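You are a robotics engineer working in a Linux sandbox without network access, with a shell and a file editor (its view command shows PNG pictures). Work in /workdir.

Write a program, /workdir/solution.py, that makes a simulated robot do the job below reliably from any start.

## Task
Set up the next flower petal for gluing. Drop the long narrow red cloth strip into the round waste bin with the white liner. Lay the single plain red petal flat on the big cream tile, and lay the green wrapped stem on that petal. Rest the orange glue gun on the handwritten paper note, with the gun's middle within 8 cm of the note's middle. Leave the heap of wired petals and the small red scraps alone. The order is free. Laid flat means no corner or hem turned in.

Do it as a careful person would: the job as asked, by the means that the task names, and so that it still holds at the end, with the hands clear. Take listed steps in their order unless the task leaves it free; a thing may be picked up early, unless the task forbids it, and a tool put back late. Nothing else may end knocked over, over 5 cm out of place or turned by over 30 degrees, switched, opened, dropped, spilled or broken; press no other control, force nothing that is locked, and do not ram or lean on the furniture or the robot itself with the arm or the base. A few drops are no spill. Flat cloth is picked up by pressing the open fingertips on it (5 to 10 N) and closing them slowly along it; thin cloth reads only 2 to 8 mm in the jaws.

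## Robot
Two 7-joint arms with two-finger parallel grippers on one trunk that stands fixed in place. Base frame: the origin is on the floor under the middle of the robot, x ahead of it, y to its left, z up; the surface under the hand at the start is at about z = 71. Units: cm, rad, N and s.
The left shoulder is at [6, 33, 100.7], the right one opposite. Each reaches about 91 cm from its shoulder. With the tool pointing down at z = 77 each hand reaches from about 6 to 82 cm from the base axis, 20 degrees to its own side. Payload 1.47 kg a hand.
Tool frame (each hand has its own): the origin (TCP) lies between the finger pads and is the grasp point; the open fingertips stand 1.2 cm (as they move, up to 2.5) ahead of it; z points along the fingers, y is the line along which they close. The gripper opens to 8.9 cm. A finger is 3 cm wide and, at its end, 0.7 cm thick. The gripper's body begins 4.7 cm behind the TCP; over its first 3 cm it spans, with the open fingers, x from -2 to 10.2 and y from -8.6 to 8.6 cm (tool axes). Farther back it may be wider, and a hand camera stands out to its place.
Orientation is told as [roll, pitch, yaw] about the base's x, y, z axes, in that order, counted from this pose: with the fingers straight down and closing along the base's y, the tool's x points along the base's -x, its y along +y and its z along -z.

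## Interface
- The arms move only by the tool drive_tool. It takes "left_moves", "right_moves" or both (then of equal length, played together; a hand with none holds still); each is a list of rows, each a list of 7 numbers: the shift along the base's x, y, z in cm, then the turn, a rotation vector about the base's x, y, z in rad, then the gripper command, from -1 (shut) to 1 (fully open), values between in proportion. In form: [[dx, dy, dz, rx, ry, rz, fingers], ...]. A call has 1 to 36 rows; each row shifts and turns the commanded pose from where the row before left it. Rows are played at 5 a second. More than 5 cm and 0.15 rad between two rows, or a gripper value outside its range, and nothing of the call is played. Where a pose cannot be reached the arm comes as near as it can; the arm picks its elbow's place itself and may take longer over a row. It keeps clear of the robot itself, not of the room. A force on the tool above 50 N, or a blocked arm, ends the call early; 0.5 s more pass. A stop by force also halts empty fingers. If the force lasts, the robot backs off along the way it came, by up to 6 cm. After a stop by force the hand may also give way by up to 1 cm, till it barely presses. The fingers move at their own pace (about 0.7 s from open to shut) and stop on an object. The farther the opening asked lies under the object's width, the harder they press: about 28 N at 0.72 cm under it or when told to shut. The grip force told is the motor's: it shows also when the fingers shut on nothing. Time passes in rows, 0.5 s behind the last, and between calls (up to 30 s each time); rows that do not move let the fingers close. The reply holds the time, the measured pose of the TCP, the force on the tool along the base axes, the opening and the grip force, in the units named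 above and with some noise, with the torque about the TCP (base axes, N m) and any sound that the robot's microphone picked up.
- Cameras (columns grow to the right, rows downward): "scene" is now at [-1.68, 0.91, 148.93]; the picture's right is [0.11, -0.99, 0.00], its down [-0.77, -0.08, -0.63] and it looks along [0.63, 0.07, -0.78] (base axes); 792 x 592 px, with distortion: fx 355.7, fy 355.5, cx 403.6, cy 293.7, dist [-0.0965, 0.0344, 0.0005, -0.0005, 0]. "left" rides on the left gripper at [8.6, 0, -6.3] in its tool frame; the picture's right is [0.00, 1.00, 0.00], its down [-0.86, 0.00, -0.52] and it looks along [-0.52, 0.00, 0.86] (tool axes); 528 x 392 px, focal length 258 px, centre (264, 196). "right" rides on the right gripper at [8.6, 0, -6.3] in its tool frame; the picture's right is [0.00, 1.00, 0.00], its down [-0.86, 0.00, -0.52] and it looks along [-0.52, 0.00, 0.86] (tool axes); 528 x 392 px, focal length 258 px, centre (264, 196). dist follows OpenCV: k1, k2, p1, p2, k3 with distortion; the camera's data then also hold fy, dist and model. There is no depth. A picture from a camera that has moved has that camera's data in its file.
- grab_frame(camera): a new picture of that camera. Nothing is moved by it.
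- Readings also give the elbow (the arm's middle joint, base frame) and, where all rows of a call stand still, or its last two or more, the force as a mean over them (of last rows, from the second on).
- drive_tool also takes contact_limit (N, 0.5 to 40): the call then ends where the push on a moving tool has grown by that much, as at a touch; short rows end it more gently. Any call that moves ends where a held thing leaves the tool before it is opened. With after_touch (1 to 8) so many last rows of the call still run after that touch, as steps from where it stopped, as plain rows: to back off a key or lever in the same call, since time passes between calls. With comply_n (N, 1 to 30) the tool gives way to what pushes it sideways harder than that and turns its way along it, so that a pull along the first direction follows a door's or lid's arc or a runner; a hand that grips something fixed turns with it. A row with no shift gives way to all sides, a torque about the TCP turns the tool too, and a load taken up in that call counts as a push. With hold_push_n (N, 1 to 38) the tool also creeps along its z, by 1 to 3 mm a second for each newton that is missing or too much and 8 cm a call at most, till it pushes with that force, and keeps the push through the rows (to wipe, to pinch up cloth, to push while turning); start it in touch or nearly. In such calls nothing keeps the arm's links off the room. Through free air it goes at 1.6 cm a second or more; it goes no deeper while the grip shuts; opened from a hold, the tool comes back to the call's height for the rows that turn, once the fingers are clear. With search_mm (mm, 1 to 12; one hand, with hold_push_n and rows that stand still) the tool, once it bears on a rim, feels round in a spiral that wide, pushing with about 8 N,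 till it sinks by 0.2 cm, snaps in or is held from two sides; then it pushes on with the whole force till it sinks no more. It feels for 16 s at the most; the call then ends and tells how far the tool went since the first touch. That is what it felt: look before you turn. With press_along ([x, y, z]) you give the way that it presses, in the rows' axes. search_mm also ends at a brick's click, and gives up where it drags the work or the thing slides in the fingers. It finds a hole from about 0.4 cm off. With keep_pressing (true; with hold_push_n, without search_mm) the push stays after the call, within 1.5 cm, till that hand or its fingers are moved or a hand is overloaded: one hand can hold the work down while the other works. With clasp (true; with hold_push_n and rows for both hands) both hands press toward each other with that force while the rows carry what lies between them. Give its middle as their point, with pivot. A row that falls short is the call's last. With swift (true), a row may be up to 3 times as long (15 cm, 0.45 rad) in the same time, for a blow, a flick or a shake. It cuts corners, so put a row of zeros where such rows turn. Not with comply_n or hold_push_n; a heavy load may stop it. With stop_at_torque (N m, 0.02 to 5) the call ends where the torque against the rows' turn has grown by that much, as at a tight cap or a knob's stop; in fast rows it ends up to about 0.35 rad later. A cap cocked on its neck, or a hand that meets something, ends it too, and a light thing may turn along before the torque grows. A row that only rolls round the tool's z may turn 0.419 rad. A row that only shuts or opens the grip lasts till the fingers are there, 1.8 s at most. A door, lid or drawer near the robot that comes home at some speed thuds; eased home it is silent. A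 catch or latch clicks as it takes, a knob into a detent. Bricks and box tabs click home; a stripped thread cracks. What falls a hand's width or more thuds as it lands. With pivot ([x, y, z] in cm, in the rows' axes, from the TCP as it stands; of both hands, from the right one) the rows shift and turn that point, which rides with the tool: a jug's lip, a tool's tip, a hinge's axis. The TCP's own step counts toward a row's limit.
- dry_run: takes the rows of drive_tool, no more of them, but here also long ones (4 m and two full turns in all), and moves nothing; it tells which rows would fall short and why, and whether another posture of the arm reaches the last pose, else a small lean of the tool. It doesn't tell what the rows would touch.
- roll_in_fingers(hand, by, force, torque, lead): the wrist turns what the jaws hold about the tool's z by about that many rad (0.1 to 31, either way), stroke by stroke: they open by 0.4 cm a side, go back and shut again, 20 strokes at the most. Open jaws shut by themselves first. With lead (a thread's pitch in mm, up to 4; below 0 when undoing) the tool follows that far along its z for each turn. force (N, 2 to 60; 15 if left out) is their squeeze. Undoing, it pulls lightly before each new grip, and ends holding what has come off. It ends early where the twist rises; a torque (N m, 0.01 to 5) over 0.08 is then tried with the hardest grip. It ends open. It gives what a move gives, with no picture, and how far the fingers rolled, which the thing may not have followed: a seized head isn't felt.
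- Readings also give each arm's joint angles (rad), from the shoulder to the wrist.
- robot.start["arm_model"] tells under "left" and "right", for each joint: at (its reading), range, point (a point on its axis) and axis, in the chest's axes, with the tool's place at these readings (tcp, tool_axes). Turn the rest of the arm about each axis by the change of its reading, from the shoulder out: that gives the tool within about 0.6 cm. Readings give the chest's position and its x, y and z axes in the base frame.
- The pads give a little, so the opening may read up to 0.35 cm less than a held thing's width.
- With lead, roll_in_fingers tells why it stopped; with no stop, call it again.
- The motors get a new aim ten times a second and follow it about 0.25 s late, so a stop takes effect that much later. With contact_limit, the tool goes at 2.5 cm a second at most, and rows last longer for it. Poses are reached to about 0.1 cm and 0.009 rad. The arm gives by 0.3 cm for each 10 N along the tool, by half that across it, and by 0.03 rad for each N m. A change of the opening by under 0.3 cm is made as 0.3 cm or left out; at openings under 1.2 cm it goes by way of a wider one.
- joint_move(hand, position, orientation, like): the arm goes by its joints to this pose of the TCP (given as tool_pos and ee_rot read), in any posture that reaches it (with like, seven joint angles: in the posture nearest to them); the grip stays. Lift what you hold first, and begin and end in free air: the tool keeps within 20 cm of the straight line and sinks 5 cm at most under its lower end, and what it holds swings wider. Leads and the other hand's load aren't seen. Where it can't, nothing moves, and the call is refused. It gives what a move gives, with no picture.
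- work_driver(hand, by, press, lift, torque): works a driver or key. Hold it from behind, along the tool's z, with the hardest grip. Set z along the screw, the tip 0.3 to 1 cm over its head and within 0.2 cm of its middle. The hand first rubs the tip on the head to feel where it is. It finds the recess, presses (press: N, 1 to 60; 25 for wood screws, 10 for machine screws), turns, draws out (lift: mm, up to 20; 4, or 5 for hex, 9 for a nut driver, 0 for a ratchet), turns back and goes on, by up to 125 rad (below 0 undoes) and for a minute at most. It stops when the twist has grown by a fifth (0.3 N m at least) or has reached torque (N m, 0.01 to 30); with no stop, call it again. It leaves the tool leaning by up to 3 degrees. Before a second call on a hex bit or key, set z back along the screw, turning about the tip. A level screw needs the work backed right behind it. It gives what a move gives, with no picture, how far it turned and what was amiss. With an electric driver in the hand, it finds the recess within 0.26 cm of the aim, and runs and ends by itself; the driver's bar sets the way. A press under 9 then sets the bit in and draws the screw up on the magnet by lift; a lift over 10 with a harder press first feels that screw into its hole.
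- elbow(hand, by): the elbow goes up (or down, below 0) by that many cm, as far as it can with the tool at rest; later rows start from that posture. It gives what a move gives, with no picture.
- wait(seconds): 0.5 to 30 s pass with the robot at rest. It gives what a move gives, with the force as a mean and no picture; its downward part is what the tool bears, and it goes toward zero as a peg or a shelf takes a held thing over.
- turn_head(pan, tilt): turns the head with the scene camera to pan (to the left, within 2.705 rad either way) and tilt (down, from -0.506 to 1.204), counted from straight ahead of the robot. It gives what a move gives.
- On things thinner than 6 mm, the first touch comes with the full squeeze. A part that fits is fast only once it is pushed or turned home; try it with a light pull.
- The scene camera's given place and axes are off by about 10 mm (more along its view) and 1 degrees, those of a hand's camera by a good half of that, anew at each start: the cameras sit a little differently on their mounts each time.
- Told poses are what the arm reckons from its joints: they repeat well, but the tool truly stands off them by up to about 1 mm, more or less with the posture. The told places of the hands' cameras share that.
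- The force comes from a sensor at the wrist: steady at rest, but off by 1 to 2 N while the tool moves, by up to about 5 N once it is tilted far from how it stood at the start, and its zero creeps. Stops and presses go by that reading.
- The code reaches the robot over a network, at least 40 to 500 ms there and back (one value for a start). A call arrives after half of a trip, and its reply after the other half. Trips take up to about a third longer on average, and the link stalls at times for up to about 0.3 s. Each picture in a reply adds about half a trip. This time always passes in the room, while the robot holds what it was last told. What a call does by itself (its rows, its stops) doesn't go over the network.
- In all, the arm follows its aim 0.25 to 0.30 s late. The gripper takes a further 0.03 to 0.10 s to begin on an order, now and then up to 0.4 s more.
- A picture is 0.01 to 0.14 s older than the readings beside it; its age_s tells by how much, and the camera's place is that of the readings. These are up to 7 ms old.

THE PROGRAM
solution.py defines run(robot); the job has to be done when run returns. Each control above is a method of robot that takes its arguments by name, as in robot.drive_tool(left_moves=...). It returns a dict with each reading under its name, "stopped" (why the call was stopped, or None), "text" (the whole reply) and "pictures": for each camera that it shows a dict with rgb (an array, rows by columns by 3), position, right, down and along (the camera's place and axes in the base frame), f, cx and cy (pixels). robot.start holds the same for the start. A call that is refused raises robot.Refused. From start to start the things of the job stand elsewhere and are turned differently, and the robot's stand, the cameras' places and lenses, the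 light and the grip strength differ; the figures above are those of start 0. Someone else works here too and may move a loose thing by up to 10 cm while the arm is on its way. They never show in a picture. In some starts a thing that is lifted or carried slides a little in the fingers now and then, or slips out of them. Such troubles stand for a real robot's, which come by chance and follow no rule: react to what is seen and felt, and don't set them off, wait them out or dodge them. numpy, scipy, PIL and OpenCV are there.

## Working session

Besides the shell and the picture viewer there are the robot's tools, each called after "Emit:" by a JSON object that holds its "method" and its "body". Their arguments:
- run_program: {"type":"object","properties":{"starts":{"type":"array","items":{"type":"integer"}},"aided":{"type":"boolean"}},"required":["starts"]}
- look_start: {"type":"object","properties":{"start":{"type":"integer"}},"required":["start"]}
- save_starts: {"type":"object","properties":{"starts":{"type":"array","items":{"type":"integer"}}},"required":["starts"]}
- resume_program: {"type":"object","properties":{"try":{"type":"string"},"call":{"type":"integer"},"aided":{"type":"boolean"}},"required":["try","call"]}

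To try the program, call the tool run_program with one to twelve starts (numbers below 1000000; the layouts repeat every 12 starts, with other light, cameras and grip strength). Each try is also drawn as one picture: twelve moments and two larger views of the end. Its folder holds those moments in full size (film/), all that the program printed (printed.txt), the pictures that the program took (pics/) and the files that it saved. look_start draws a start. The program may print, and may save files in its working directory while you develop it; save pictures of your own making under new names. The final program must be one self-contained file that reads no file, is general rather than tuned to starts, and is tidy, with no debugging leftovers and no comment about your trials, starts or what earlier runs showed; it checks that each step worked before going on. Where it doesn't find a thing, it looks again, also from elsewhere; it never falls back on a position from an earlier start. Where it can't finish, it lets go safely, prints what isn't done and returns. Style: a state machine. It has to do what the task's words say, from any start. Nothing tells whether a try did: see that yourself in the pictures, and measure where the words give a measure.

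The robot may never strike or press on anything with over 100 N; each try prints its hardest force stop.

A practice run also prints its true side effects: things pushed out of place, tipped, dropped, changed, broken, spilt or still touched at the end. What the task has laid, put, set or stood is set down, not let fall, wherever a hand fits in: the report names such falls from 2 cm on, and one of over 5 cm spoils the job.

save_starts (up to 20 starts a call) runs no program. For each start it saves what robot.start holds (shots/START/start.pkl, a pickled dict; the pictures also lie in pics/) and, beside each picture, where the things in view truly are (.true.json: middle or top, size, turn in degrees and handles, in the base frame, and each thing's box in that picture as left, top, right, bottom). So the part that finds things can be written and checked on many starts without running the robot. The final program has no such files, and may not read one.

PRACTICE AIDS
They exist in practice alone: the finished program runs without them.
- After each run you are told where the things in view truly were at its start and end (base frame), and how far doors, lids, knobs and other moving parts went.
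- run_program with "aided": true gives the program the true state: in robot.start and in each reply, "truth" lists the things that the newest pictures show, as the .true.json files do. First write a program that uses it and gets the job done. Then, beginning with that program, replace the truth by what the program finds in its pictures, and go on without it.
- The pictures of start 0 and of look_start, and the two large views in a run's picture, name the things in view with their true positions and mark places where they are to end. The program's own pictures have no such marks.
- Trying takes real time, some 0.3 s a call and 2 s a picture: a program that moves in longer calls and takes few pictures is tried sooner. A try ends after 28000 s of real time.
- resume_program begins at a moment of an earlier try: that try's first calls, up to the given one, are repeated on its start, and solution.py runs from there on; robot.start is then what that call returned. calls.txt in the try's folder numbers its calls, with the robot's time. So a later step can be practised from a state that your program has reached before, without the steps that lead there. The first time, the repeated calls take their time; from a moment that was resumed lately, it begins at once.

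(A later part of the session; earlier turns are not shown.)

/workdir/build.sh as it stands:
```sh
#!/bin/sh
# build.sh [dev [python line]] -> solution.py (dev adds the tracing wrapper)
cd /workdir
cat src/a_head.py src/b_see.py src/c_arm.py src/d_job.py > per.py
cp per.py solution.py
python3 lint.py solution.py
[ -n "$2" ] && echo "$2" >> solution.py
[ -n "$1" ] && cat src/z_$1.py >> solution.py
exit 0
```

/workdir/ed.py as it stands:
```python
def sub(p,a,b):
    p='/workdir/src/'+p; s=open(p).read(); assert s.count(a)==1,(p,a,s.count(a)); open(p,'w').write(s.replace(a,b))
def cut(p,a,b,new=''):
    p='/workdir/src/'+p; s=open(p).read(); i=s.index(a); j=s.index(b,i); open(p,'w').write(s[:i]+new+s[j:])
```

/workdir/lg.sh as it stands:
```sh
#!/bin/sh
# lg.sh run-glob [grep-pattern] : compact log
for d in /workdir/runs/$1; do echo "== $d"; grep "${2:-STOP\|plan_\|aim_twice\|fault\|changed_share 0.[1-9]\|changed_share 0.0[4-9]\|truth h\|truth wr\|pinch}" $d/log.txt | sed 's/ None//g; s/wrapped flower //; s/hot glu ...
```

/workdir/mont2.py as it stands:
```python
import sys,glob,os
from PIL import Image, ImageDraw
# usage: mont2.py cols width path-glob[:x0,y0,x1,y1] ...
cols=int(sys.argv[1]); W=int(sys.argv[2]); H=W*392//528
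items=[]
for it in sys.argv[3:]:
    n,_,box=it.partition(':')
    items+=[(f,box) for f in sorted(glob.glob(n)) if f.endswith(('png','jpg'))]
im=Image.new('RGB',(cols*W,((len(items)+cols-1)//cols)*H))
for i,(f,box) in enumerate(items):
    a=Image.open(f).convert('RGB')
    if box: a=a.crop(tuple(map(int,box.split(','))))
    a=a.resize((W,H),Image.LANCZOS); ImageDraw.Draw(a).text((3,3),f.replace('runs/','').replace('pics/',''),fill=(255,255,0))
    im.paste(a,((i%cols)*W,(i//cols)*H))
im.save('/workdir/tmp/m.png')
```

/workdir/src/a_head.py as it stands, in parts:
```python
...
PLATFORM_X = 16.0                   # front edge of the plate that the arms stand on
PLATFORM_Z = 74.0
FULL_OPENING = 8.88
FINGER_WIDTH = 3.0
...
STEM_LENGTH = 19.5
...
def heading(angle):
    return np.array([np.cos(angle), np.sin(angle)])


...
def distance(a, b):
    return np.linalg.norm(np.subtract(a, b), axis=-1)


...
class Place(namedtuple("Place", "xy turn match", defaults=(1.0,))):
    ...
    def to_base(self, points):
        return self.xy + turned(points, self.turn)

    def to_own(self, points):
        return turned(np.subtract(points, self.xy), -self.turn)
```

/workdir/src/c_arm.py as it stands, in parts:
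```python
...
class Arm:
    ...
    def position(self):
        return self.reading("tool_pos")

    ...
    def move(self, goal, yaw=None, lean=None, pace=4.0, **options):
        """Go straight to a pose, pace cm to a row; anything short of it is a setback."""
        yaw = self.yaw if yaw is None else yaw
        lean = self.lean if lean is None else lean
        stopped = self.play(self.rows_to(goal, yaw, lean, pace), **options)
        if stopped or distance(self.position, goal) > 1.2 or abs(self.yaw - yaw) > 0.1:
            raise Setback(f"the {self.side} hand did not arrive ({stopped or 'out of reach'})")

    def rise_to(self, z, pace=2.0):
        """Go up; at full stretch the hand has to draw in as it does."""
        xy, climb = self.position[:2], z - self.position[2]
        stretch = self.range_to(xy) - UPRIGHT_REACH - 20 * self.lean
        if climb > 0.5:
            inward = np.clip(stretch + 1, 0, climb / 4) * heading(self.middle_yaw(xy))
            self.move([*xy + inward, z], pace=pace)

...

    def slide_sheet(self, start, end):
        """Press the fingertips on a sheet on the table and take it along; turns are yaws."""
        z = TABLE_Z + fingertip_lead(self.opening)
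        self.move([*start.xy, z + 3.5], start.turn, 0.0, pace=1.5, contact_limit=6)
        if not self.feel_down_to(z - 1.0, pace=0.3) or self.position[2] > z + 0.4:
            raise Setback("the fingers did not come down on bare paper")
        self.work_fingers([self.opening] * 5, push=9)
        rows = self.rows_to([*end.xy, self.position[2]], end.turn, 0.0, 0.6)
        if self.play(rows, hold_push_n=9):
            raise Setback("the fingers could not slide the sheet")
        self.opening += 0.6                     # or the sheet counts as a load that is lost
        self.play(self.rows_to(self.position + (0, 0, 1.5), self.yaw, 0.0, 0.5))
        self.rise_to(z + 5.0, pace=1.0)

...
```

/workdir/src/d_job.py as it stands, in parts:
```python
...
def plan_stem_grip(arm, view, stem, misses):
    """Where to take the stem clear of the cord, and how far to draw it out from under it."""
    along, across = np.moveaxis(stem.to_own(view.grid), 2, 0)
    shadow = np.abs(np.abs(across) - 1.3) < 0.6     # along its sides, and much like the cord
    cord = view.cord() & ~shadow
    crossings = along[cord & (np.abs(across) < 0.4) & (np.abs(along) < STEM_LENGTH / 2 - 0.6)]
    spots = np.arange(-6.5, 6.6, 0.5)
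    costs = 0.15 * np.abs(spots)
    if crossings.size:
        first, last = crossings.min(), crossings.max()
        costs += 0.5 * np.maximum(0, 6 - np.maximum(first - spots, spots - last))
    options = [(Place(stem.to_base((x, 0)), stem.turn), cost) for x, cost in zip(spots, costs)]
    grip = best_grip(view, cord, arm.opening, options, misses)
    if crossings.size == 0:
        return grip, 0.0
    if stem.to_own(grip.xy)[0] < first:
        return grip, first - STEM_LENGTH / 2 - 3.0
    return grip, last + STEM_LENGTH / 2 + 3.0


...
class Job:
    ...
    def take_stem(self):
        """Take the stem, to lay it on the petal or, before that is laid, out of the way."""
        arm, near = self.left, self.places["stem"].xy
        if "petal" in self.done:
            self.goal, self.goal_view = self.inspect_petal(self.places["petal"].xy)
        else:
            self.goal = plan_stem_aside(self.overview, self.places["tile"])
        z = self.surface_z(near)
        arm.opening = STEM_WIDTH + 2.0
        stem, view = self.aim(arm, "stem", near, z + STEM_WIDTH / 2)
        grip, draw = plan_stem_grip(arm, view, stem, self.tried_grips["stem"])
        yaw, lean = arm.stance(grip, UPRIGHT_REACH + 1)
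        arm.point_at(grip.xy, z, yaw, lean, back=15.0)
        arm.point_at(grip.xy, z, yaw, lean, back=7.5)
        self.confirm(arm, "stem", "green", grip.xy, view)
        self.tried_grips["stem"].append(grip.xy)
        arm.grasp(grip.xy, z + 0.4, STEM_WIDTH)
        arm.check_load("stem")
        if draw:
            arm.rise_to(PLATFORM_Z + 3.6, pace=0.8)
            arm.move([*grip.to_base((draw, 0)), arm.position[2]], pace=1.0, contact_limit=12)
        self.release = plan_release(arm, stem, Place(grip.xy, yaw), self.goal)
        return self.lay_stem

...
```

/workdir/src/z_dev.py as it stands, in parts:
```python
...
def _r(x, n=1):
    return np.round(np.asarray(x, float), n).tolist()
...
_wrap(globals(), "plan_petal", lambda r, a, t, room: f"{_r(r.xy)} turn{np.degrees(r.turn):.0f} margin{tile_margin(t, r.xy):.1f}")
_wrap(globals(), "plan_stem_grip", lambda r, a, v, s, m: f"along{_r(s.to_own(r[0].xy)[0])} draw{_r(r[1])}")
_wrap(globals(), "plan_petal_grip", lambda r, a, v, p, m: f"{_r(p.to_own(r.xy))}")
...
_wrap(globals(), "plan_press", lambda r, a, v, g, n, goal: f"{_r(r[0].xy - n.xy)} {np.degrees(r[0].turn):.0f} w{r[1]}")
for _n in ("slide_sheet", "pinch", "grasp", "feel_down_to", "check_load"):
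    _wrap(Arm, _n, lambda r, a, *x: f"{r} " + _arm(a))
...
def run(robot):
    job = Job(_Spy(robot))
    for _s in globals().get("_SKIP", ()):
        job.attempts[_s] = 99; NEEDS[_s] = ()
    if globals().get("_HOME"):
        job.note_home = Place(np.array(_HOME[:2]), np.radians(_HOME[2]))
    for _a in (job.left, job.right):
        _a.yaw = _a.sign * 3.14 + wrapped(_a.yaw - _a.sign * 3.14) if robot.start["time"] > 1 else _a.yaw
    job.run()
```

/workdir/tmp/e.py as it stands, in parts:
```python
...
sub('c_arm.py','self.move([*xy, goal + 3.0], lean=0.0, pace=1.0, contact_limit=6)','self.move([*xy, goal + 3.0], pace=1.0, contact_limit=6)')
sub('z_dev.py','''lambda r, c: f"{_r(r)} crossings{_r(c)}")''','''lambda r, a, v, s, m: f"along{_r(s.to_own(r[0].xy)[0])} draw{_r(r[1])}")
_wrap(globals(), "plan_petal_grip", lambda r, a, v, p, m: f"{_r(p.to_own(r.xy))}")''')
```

```bash
cd /workdir; ./lg.sh '019_start20' | head -110 | cut -c1-190
```

```text
== /workdir/runs/019_start20
9 aim_twice bin=[66.0,-34.2] 2 m0.84 err[-0.2,0.0] shift[0.54,-0.21]
17 pinch right p[70.1,7.2,75.4] yaw-2.77 lean0.31 gap0.28 gf1.6 F[0.3,-1.4,6.6]
30 plan_petal [73.4,22.8] turn60 margin14.0
35 aim_twice petal=[35.7,25.2] -1 m0.93 err[-0.2,0.2] shift[0.48,0.03]
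35 plan_petal_grip [3.5,-0.0]
42 pinch left p[39.2,25.1,73.6] yaw3.12 lean0.01 gap0.32 gf2.8 F[-2.1,0.5,9.2]
56 petal_fault missing[0.7,0.0,0.0] red203 true open 1.0 top 73.8
63 petal_fault missing[1.0,0.1,0.0] red202 true open 1.0 top 73.8
65 plan_stem_grip along-4.5 draw-10.4
72  T stem [30.0,0.9,72.0] -> [30.0,0.9,75.6] 29.0 3
73  T stem [30.0,0.9,75.6] -> [20.9,-4.2,75.6] 29.0 3
73  T gun [38.4,-19.0,72.3] -> [37.3,-18.6,72.3] 30.0 0
74  T stem [20.9,-4.2,75.6] -> [46.8,9.0,75.8] 47.0 3
74  T gun [37.3,-18.6,72.3] -> [42.4,-14.2,72.3] -34.0 0
75  T stem [46.8,9.0,75.8] -> [72.4,21.9,76.0] 64.0 3
75  T gun [42.4,-14.2,72.3] -> [57.7,2.6,73.8] -84.0 10
76  T stem [72.4,21.9,76.0] -> [73.7,22.7,76.0] 65.0 3
76  T gun [57.7,2.6,73.8] -> [59.1,3.3,74.1] -84.0 10
78  T stem [73.7,22.7,76.0] -> [73.8,22.6,74.3] 65.0 2
79  T stem [73.8,22.6,74.3] -> [75.0,21.9,74.4] 54.0 5
80  T stem [75.0,21.9,74.4] -> [77.1,18.9,74.5] 38.0 30
81  T stem [77.1,18.9,74.5] -> [76.0,20.2,74.0] 47.0 56
81  T gun [59.5,3.4,74.1] -> [58.9,4.7,74.0] -59.0 10
85 petal_fault the petal does not lie flat missing[5.6,5.1,4.9] red162 true open 1.0 top 73.5
90 plan_stem_grip along-2.5 draw0.0
97  T stem [75.9,20.3,74.0] -> [75.4,20.4,76.2] 49.0 54
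98  T stem [75.4,20.4,76.2] -> [55.0,9.0,76.2] -28.0 55
98  T gun [58.9,4.7,74.0] -> [56.4,4.0,73.4] -53.0 10
99  T stem [55.0,9.0,76.2] -> [36.7,0.6,76.2] -90.0 55
100  T stem [36.7,0.6,76.2] -> [36.7,0.6,73.4] -90.0 55
101  T stem [36.7,0.6,73.4] -> [36.7,0.6,72.1] -90.0 55
109 plan_petal [75.1,26.9] turn87 margin10.0
113 plan_petal_grip [2.5,3.0]
120 pinch left p[73.0,25.8,75.3] yaw1.50 lean0.00 gap0.52 gf5.0 F[-1.2,0.3,7.4]
127  T gun [56.2,3.9,73.4] -> [56.6,5.9,73.5] -45.0 7
136 petal_fault the petal does not lie flat missing[93.2,87.4,79.2] red115 true open 0.37 top 80.3
143 plan_petal [69.5,26.0] turn-6 margin10.5
148 aim_twice petal=[70.7,25.7] 4 m0.29 err[2.8,-2.1] shift[-0.04,-0.43]
148 plan_petal_grip [-3.5,3.0]
151 changed_share 0.202
159 plan_petal [70.6,27.4] turn-5 margin10.0
164 aim_twice petal=[70.6,25.6] 3 m0.29 err[2.6,-2.0] shift[-0.03,-0.3]
164 plan_petal_grip [-2.5,3.0]
167 changed_share 0.157
175 plan_petal [71.1,27.2] turn-5 margin10.0
180 aim_twice petal=[70.2,24.9] -83 m0.35 err[2.0,-2.9] shift[-1.06,0.32]
180 plan_petal_grip [-3.5,-3.0]
184 changed_share 0.217
192 plan_petal [71.3,9.4] turn72 margin11.0
197 aim_twice petal=[71.2,26.0] 8 m0.30 err[2.5,-1.6] shift[0.05,-0.24]
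197 plan_petal_grip [-2.5,3.0]
200 changed_share 0.124
208 plan_petal [71.5,10.2] turn72 margin12.0
213 aim_twice petal=[70.6,25.3] -82 m0.37 err[1.7,-2.7] shift[-0.99,0.31]
213 plan_petal_grip [-3.5,-2.0]
217 changed_share 0.149
230 aim_twice gun=[56.2,6.0] -44 m0.66 err[-0.4,0.1] shift[-0.13,-0.15]
230 plan_gun stray[0.0,0.0] 0 [40.8,-34.8] off[5.0,0.0] swing34 tip[17.1,-34.8]
233 changed_share 0.047
248 aim_twice gun=[56.2,6.0] -44 m0.70 err[-0.4,0.1] shift[-0.08,-0.17]
248 plan_gun stray[0.0,0.0] 0 [41.5,-34.8] off[5.0,0.0] swing34 tip[17.8,-35.0]
251 changed_share 0.040
266 aim_twice gun=[56.2,5.9] -45 m0.66 err[-0.4,0.0] shift[-0.06,-0.18]
266 plan_gun stray[0.0,0.0] 0 [41.5,-34.8] off[5.0,0.0] swing34 tip[17.8,-34.8]
289 aim_twice gun=[56.2,6.0] -45 m0.68 err[-0.4,0.1] shift[-0.04,-0.21]
289 plan_gun stray[0.0,0.0] 0 [41.4,-34.8] off[5.0,0.0] swing34 tip[17.8,-34.8]
292 changed_share 0.050
307 aim_twice gun=[56.2,5.9] -44 m0.67 err[-0.4,0.0] shift[-0.06,-0.17]
307 plan_gun stray[0.0,0.0] 0 [41.4,-34.8] off[5.0,0.0] swing34 tip[17.7,-34.9]
325 aim_twice gun=[56.2,6.0] -44 m0.68 err[-0.4,0.1] shift[-0.09,-0.16]
325 plan_gun stray[0.0,0.0] 0 [41.4,-34.8] off[5.0,0.0] swing34 tip[17.7,-34.9]
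328 changed_share 0.040
348 aim_twice gun=[56.3,6.0] -44 m0.67 err[-0.3,0.1] shift[-0.03,-0.24]
348 plan_gun stray[0.0,0.0] 0 [41.4,-34.8] off[5.0,0.0] swing34 tip[17.8,-34.9]
351 changed_share 0.056
366 aim_twice gun=[56.2,5.9] -44 m0.68 err[-0.4,0.0] shift[-0.1,-0.16]
366 plan_gun stray[0.0,0.0] 0 [41.4,-34.8] off[5.0,0.0] swing34 tip[17.7,-34.9]
```

View /workdir/runs/019_start20/film.png

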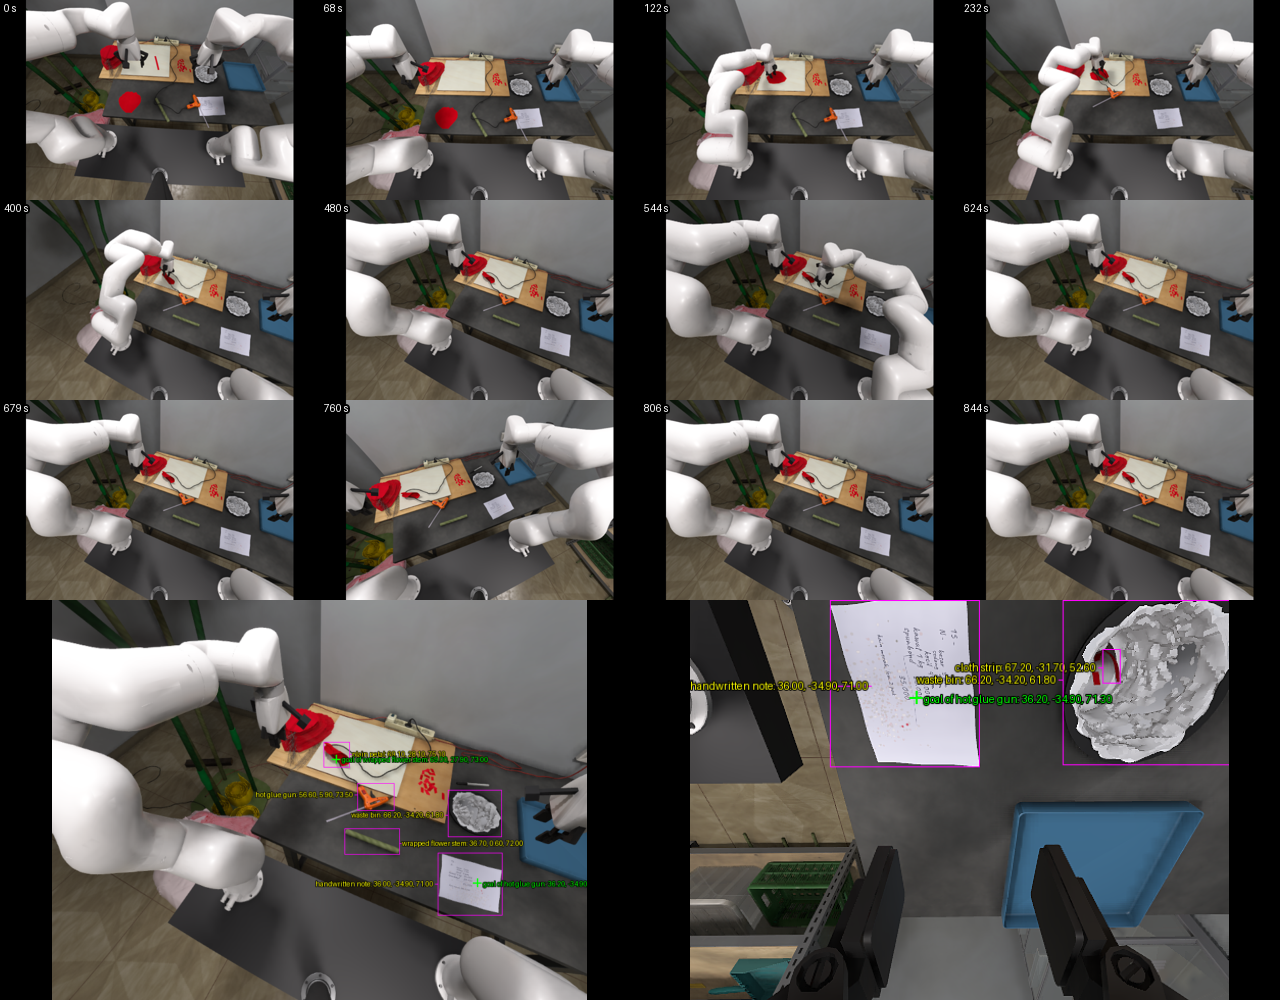

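```bash
cd /workdir; sed -n 64,82p runs/019_start20/calls.txt | cut -c1-220; ls runs/019_start20/pics | sed -n 1,200p | grep png | awk -F_ '$1>=60 && $1<=90' | tr '\n' ' '; ls runs/019_start20/film; grep -n "grasp\|check_load" runs/019_start20/log.txt | sed -n 8,16p
```

```text
64 157.3 s drive_tool
65 157.5 s grab_frame
66 160.7 s drive_tool
67 161.8 s drive_tool
68 162.0 s grab_frame
69 163.5 s drive_tool
70 166.4 s drive_tool
71 168.3 s drive_tool
72 170.0 s drive_tool
73 175.0 s drive_tool
74 187.5 s drive_tool
75 200.0 s drive_tool
76 201.3 s drive_tool
77 201.5 s grab_frame
78 205.4 s drive_tool
79 207.7 s drive_tool
80 209.0 s drive_tool
81 210.3 s drive_tool
82 213.0 s drive_tool
076_left.png 080_scene.png 082_left.png 085_left.png 087_left.png 090_left.png 00_0s.png
01_68s.png
02_122s.png
03_232s.png
04_400s.png
05_480s.png
06_544s.png
07_624s.png
08_679s.png
09_760s.png
10_806s.png
11_844s.png
33:[ 45 114.9] check_load None left p[75.2, 25.9, 76.3] yaw4.19 lean-0.00 gap0.16 gf27.7 F[-0.2, -0.2, 0.1]
46:[ 71 168.3] grasp None left p[26.1, -1.3, 73.9] yaw3.65 lean-0.01 gap1.84 gf28.1 F[-0.1, -0.4, 0.0]
47:[ 71 168.3] check_load None left p[26.1, -1.3, 73.9] yaw3.65 lean-0.01 gap1.84 gf28.1 F[-0.1, -0.4, 0.0]
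51:[ 73 175.0] check_load None left p[16.9, -6.5, 77.6] yaw3.65 lean-0.01 gap1.84 gf28.1 F[0.2, -0.2, -1.1]
58:[ 76 201.3] check_load None left p[71.8, 18.5, 77.9] yaw4.28 lean-0.00 gap1.84 gf27.9 F[-0.8, -0.2, -0.4]
78:[ 96 238.6] grasp None left p[74.7, 18.9, 75.7] yaw3.99 lean-0.00 gap1.92 gf28.1 F[-0.4, 0.0, 0.0]
79:[ 96 238.6] check_load None left p[74.7, 18.9, 75.7] yaw3.99 lean-0.00 gap1.92 gf28.1 F[-0.4, 0.0, 0.0]
81:[ 97 239.9] check_load None left p[74.2, 19.0, 77.8] yaw3.99 lean0.00 gap1.92 gf28.3 F[0.0, -0.1, -0.7]
86:[ 99 258.3] check_load None left p[36.7, 2.4, 77.8] yaw1.58 lean-0.01 gap1.92 gf27.9 F[0.0, 0.0, -0.3]
```

```bash
cd /workdir; ls runs/019_start20/pics/*.png | sed -n 14,30p | xargs -n1 basename | tr '\n' ' '; python3 mont2.py 2 600 runs/019_start20/pics/08[27]_left.png runs/019_start20/pics/090_left.png runs/019_start20/pics/0{92,93,94,95,96,97,98,99}_left.png 2>&1 | tail -1
```

```text
052_left.png 076_left.png 080_scene.png 082_left.png 085_left.png 087_left.png 090_left.png 103_left.png 110_left.png 112_left.png 115_scene.png 117_left.png 121_left.png 137_scene.png 139_left.png 141_left.png 143_left.png 
```

```bash
cd /workdir; python3 mont2.py 2 600 runs/019_start20/pics/087_left.png runs/019_start20/pics/090_left.png runs/019_start20/pics/103_left.png runs/019_start20/pics/110_left.png
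```

```text
(no output)
```

View /workdir/tmp/m.png

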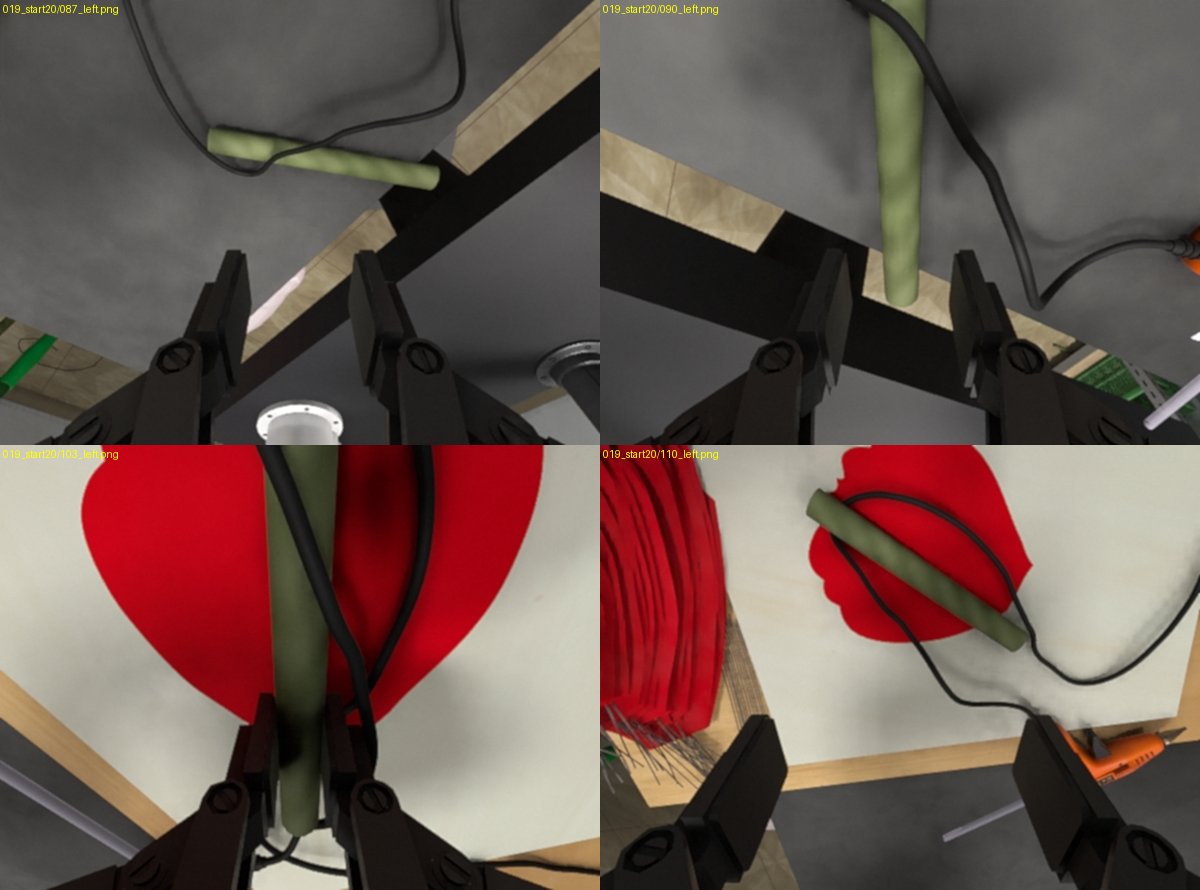

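```bash
cd /workdir; python3 - <<'E'
from ed import sub
sub('d_job.py','''    """Where to take the stem clear of the cord, and how far to draw it out from under it."""''',
'''    """Where to take the stem clear of the cord, and the end that the cord lies over, if any."""''')
sub('d_job.py','''        return grip, 0.0
    if stem.to_own(grip.xy)[0] < first:
        return grip, first - STEM_LENGTH / 2 - 3.0
    return grip, last + STEM_LENGTH / 2 + 3.0
''','''        return grip, None
    side = np.sign(crossings.mean() - stem.to_own(grip.xy)[0])
    return grip, stem.to_base((side * STEM_LENGTH / 2, 0))
''')
sub('d_job.py','grip, draw = plan_stem_grip','grip, covered_end = plan_stem_grip')
sub('d_job.py','''        if draw:
            arm.rise_to(PLATFORM_Z + 3.6, pace=0.8)
            arm.move([*grip.to_base((draw, 0)), arm.position[2]], pace=1.0, contact_limit=12)
''','''        if covered_end is not None:
            arm.shed_cord(covered_end)
''')
sub('c_arm.py','''    def slide_sheet(self''','''    def shed_cord(self, end):
        """Lift a rod and tip it steeply, so that a cord that lies over one end slides off."""
        xy, z = self.position[:2], self.position[2] + 1.1 * distance(end, self.position[:2])
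        lean = 1.15 * np.sign((end - xy) @ heading(self.yaw))
        self.move([*xy, z], lean=lean, pace=1.5, contact_limit=12)
        self.move([*xy, z + 3.0], pace=1.0)
        self.move([*xy, z - 3.0], lean=0.0, pace=2.5)

    def slide_sheet(self''')
sub('a_head.py','PLATFORM_Z = 74.0\n','')
sub('z_dev.py','draw{_r(r[1])}','end{r[1]}')
sub('z_dev.py','("slide_sheet", "pinch"','("shed_cord", "slide_sheet", "pinch"')
E
./build.sh dev '_SKIP=("strip","gun"); _DONE=("strip","petal")'
python3 - <<'E'
import sys; sys.path.insert(0,'/workdir')
from ed import sub
sub('z_dev.py','''    if globals().get("_HOME"):''','''    job.done |= set(globals().get("_DONE", ()))
    if globals().get("_HOME"):''')
E
./build.sh dev '_SKIP=("strip",); _DONE=("strip","petal")'; sed -n 55,63p runs/019_start20/calls.txt
```

```text
unused local contour in __init__
unused globals []
unused methods []
long lines [313, 653, 660]
unused local contour in __init__
unused globals []
unused methods []
long lines [313, 653, 660]
55 140.4 s drive_tool
56 140.6 s grab_frame
57 143.9 s joint_move
58 145.2 s turn_head
59 145.4 s grab_frame
60 151.9 s drive_tool
61 152.3 s grab_frame
62 153.7 s drive_tool
63 153.9 s grab_frame
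```

Emit:
{"method": "resume_program", "body": {"try": "019_start20", "call": 56, "aided": true}}

```text
start 20: the program ran to its end; ended at 278 s after 55 calls; force stops 0; side effects: none; picture: runs/020_start20/film.png
truly, at the start (base frame, cm): cloth strip middle [74.1, 8.2, 72.9], its own corners [[82.2, 11.2, 72.9], [65.6, 6.8, 72.8], [66.0, 5.4, 72.7], [82.6, 9.7, 72.8]], 100% lying open; waste bin middle [66.2, -34.2, 61.8], turned -90.0 degrees; plain petal middle [35.9, 25.0, 71.2], its own corners [[29.2, 29.7, 71.0], [26.7, 22.0, 71.0], [40.8, 18.3, 71.0], [43.0, 29.8, 71.0]], 100% lying open; work tile top [78.8, 17.0, 72.7], turned -90.0 degrees; wrapped flower stem middle [30.0, 1.0, 72.0], turned 30.0 degrees; hot glue gun middle [38.4, -19.0, 72.3], turned 19.0 degrees; handwritten note middle [36.0, -35.0, 71.0], its own corners [[27.4, -25.5, 71.0], [29.4, -44.5, 71.0], [44.7, -45.6, 71.0], [42.7, -24.5, 71.0]], 100% lying open; glue gun switch middle [34.0, -19.3, 73.7], turned to 12.0 degrees (shut -12.0, open 12.0); glue gun trigger middle [37.6, -20.6, 72.4], turned to -0.0 degrees (shut 0.0, open 22.0); glue stick in the gun middle [26.6, -27.8, 72.4], slid to 0.0 (shut 0.0, open 9.0); glue gun cord middle [60.0, -3.7, 73.7]; cloth offcut middle [67.2, -14.2, 72.1], its own corners [[66.1, -15.8, 72.0], [68.4, -14.2, 72.1], [68.3, -12.7, 72.0], [66.0, -14.3, 72.0]], 100% lying open; cloth offcut middle [67.9, -20.9, 72.1], its own corners [[66.1, -21.7, 72.0], [69.6, -21.2, 72.0], [69.7, -20.1, 72.0], [66.2, -20.5, 72.0]], 100% lying open; cloth offcut middle [67.5, -12.1, 72.1], its own corners [[66.0, -12.9, 72.0], [68.8, -12.5, 72.1], [68.9, -11.2, 72.0], [66.1, -11.7, 72.0]], 100% lying open; cloth offcut middle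 [69.3, -17.4, 72.1], its own corners [[68.6, -18.3, 72.0], [70.9, -17.5, 72.1], [70.0, -16.5, 72.1], [67.8, -17.4, 72.0]], 100% lying open; cloth offcut middle [69.3, -15.1, 72.1], its own corners [[68.1, -15.4, 72.1], [70.6, -16.5, 72.2], [70.5, -14.9, 72.2], [68.0, -13.7, 72.0]], 100% lying open
truly, at the end (base frame, cm): cloth strip middle [67.2, -31.7, 52.6], its own corners [[72.7, -36.6, 51.8], [59.8, -31.6, 51.8], [59.7, -31.6, 53.3], [72.8, -36.6, 53.3]], 46% lying open; waste bin middle [66.2, -34.2, 61.8], turned -90.0 degrees; plain petal middle [74.0, 24.7, 72.9], its own corners [[66.7, 21.2, 72.7], [72.1, 15.2, 72.7], [82.2, 25.8, 73.2], [73.4, 33.2, 73.2]], 100% lying open; work tile top [78.8, 17.0, 72.7], turned -90.0 degrees; wrapped flower stem middle [74.5, 22.5, 73.8], turned 65.0 degrees; hot glue gun middle [38.0, -34.3, 72.3], turned 25.0 degrees; handwritten note middle [36.0, -35.0, 71.0], its own corners [[27.5, -25.5, 71.0], [29.4, -44.5, 71.0], [44.7, -45.6, 71.0], [42.7, -24.5, 71.0]], 100% lying open; glue gun switch middle [33.7, -35.1, 73.7], turned to 12.0 degrees (shut -12.0, open 12.0); glue gun trigger middle [37.4, -36.0, 72.4], turned to -0.0 degrees (shut 0.0, open 22.0); glue stick in the gun middle [27.3, -44.3, 72.4], slid to 0.0 (shut 0.0, open 9.0); stem wire middle [63.9, 40.9, 72.1], turned -7.0 degrees; stem wire middle [64.0, 40.6, 72.1], turned -7.0 degrees; stem wire middle [64.2, 41.2, 72.1], turned -7.0 degrees; stem wire middle [65.0, 39.1, 72.1], turned -5.0 degrees; stem wire middle [65.0, 40.3, 72.1], turned -7.0 degrees; stem wire middle [65.0, 40.0, 72.1], turned -6.0 degrees
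truly, parts that move: glue gun switch turns from -12 (shut) to 12 (open) degrees: 12 at the start, 12 to 12 on the way, 12 at the end; glue gun trigger turns from 0 (shut) to 22 (open) degrees: -0 at the start, -0 to -0 on the way, -0 at the end; glue stick in the gun slides from 0 (shut) to 90 (open) mm: 0 at the start, 0 to 0 on the way, 0 at the end
Done: drop the strip into the bin
Done: lay the petal flat on the tile
Done: lay the stem on the petal
Done: rest the glue gun on the note
```

```bash
cd /workdir; ./lg.sh '020_start20' | cut -c1-190; python3 mont2.py 3 420 runs/020_start20/film/0[1-9]*.png
```

```text
== /workdir/runs/020_start20
6 petal_fault missing[0.3,0.0,0.0] red205 true open 1.0 top 73.8
8 plan_stem_grip along-4.0 end[38.72083615  5.31187699]
15  T stem [30.2,0.6,72.0] -> [26.8,-1.4,84.6] 30.0 68
16  T stem [26.8,-1.4,84.6] -> [26.7,-1.4,87.6] 29.0 68
17  T stem [26.7,-1.4,87.6] -> [30.3,0.5,84.3] 29.0 2
18  T stem [30.3,0.5,84.3] -> [56.4,13.6,79.5] 50.0 2
19  T stem [56.4,13.6,79.5] -> [74.3,22.6,76.1] 65.0 2
21  T stem [74.3,22.6,76.1] -> [74.5,22.6,73.9] 65.0 2
26 petal_fault missing[0.1,0.0,0.0] red169 true open 1.0 top 73.4
36 aim_twice gun=[38.3,-19.1] 20 m0.86 err[-0.1,-0.1] shift[0.15,-0.23]
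36 plan_gun stray[0.0,0.0] 0 [37.8,-34.0] off[1.4,1.4] swing10 tip[19.7,-49.3]
43  T gun [38.4,-19.0,72.3] -> [38.4,-19.0,75.6] 19.0 0
44  T gun [38.4,-19.0,75.6] -> [37.9,-34.3,75.0] 26.0 7
45  T gun [37.9,-34.3,75.0] -> [38.0,-34.2,72.5] 26.0 4
```

View /workdir/tmp/m.png

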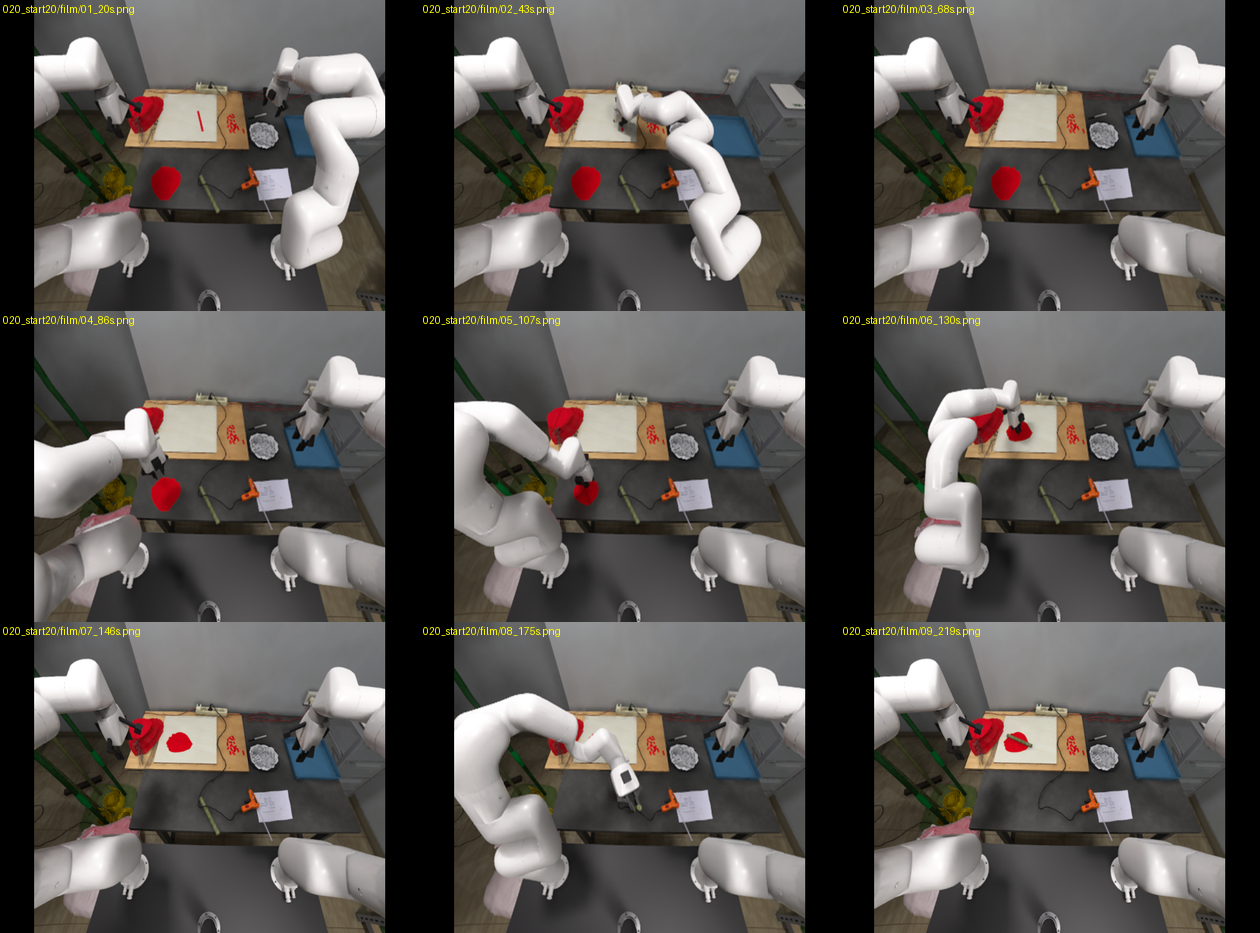

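```bash
cd /workdir; ./build.sh dev
```

```text
unused local contour in __init__
unused globals []
unused methods []
long lines [313, 653, 660]
```

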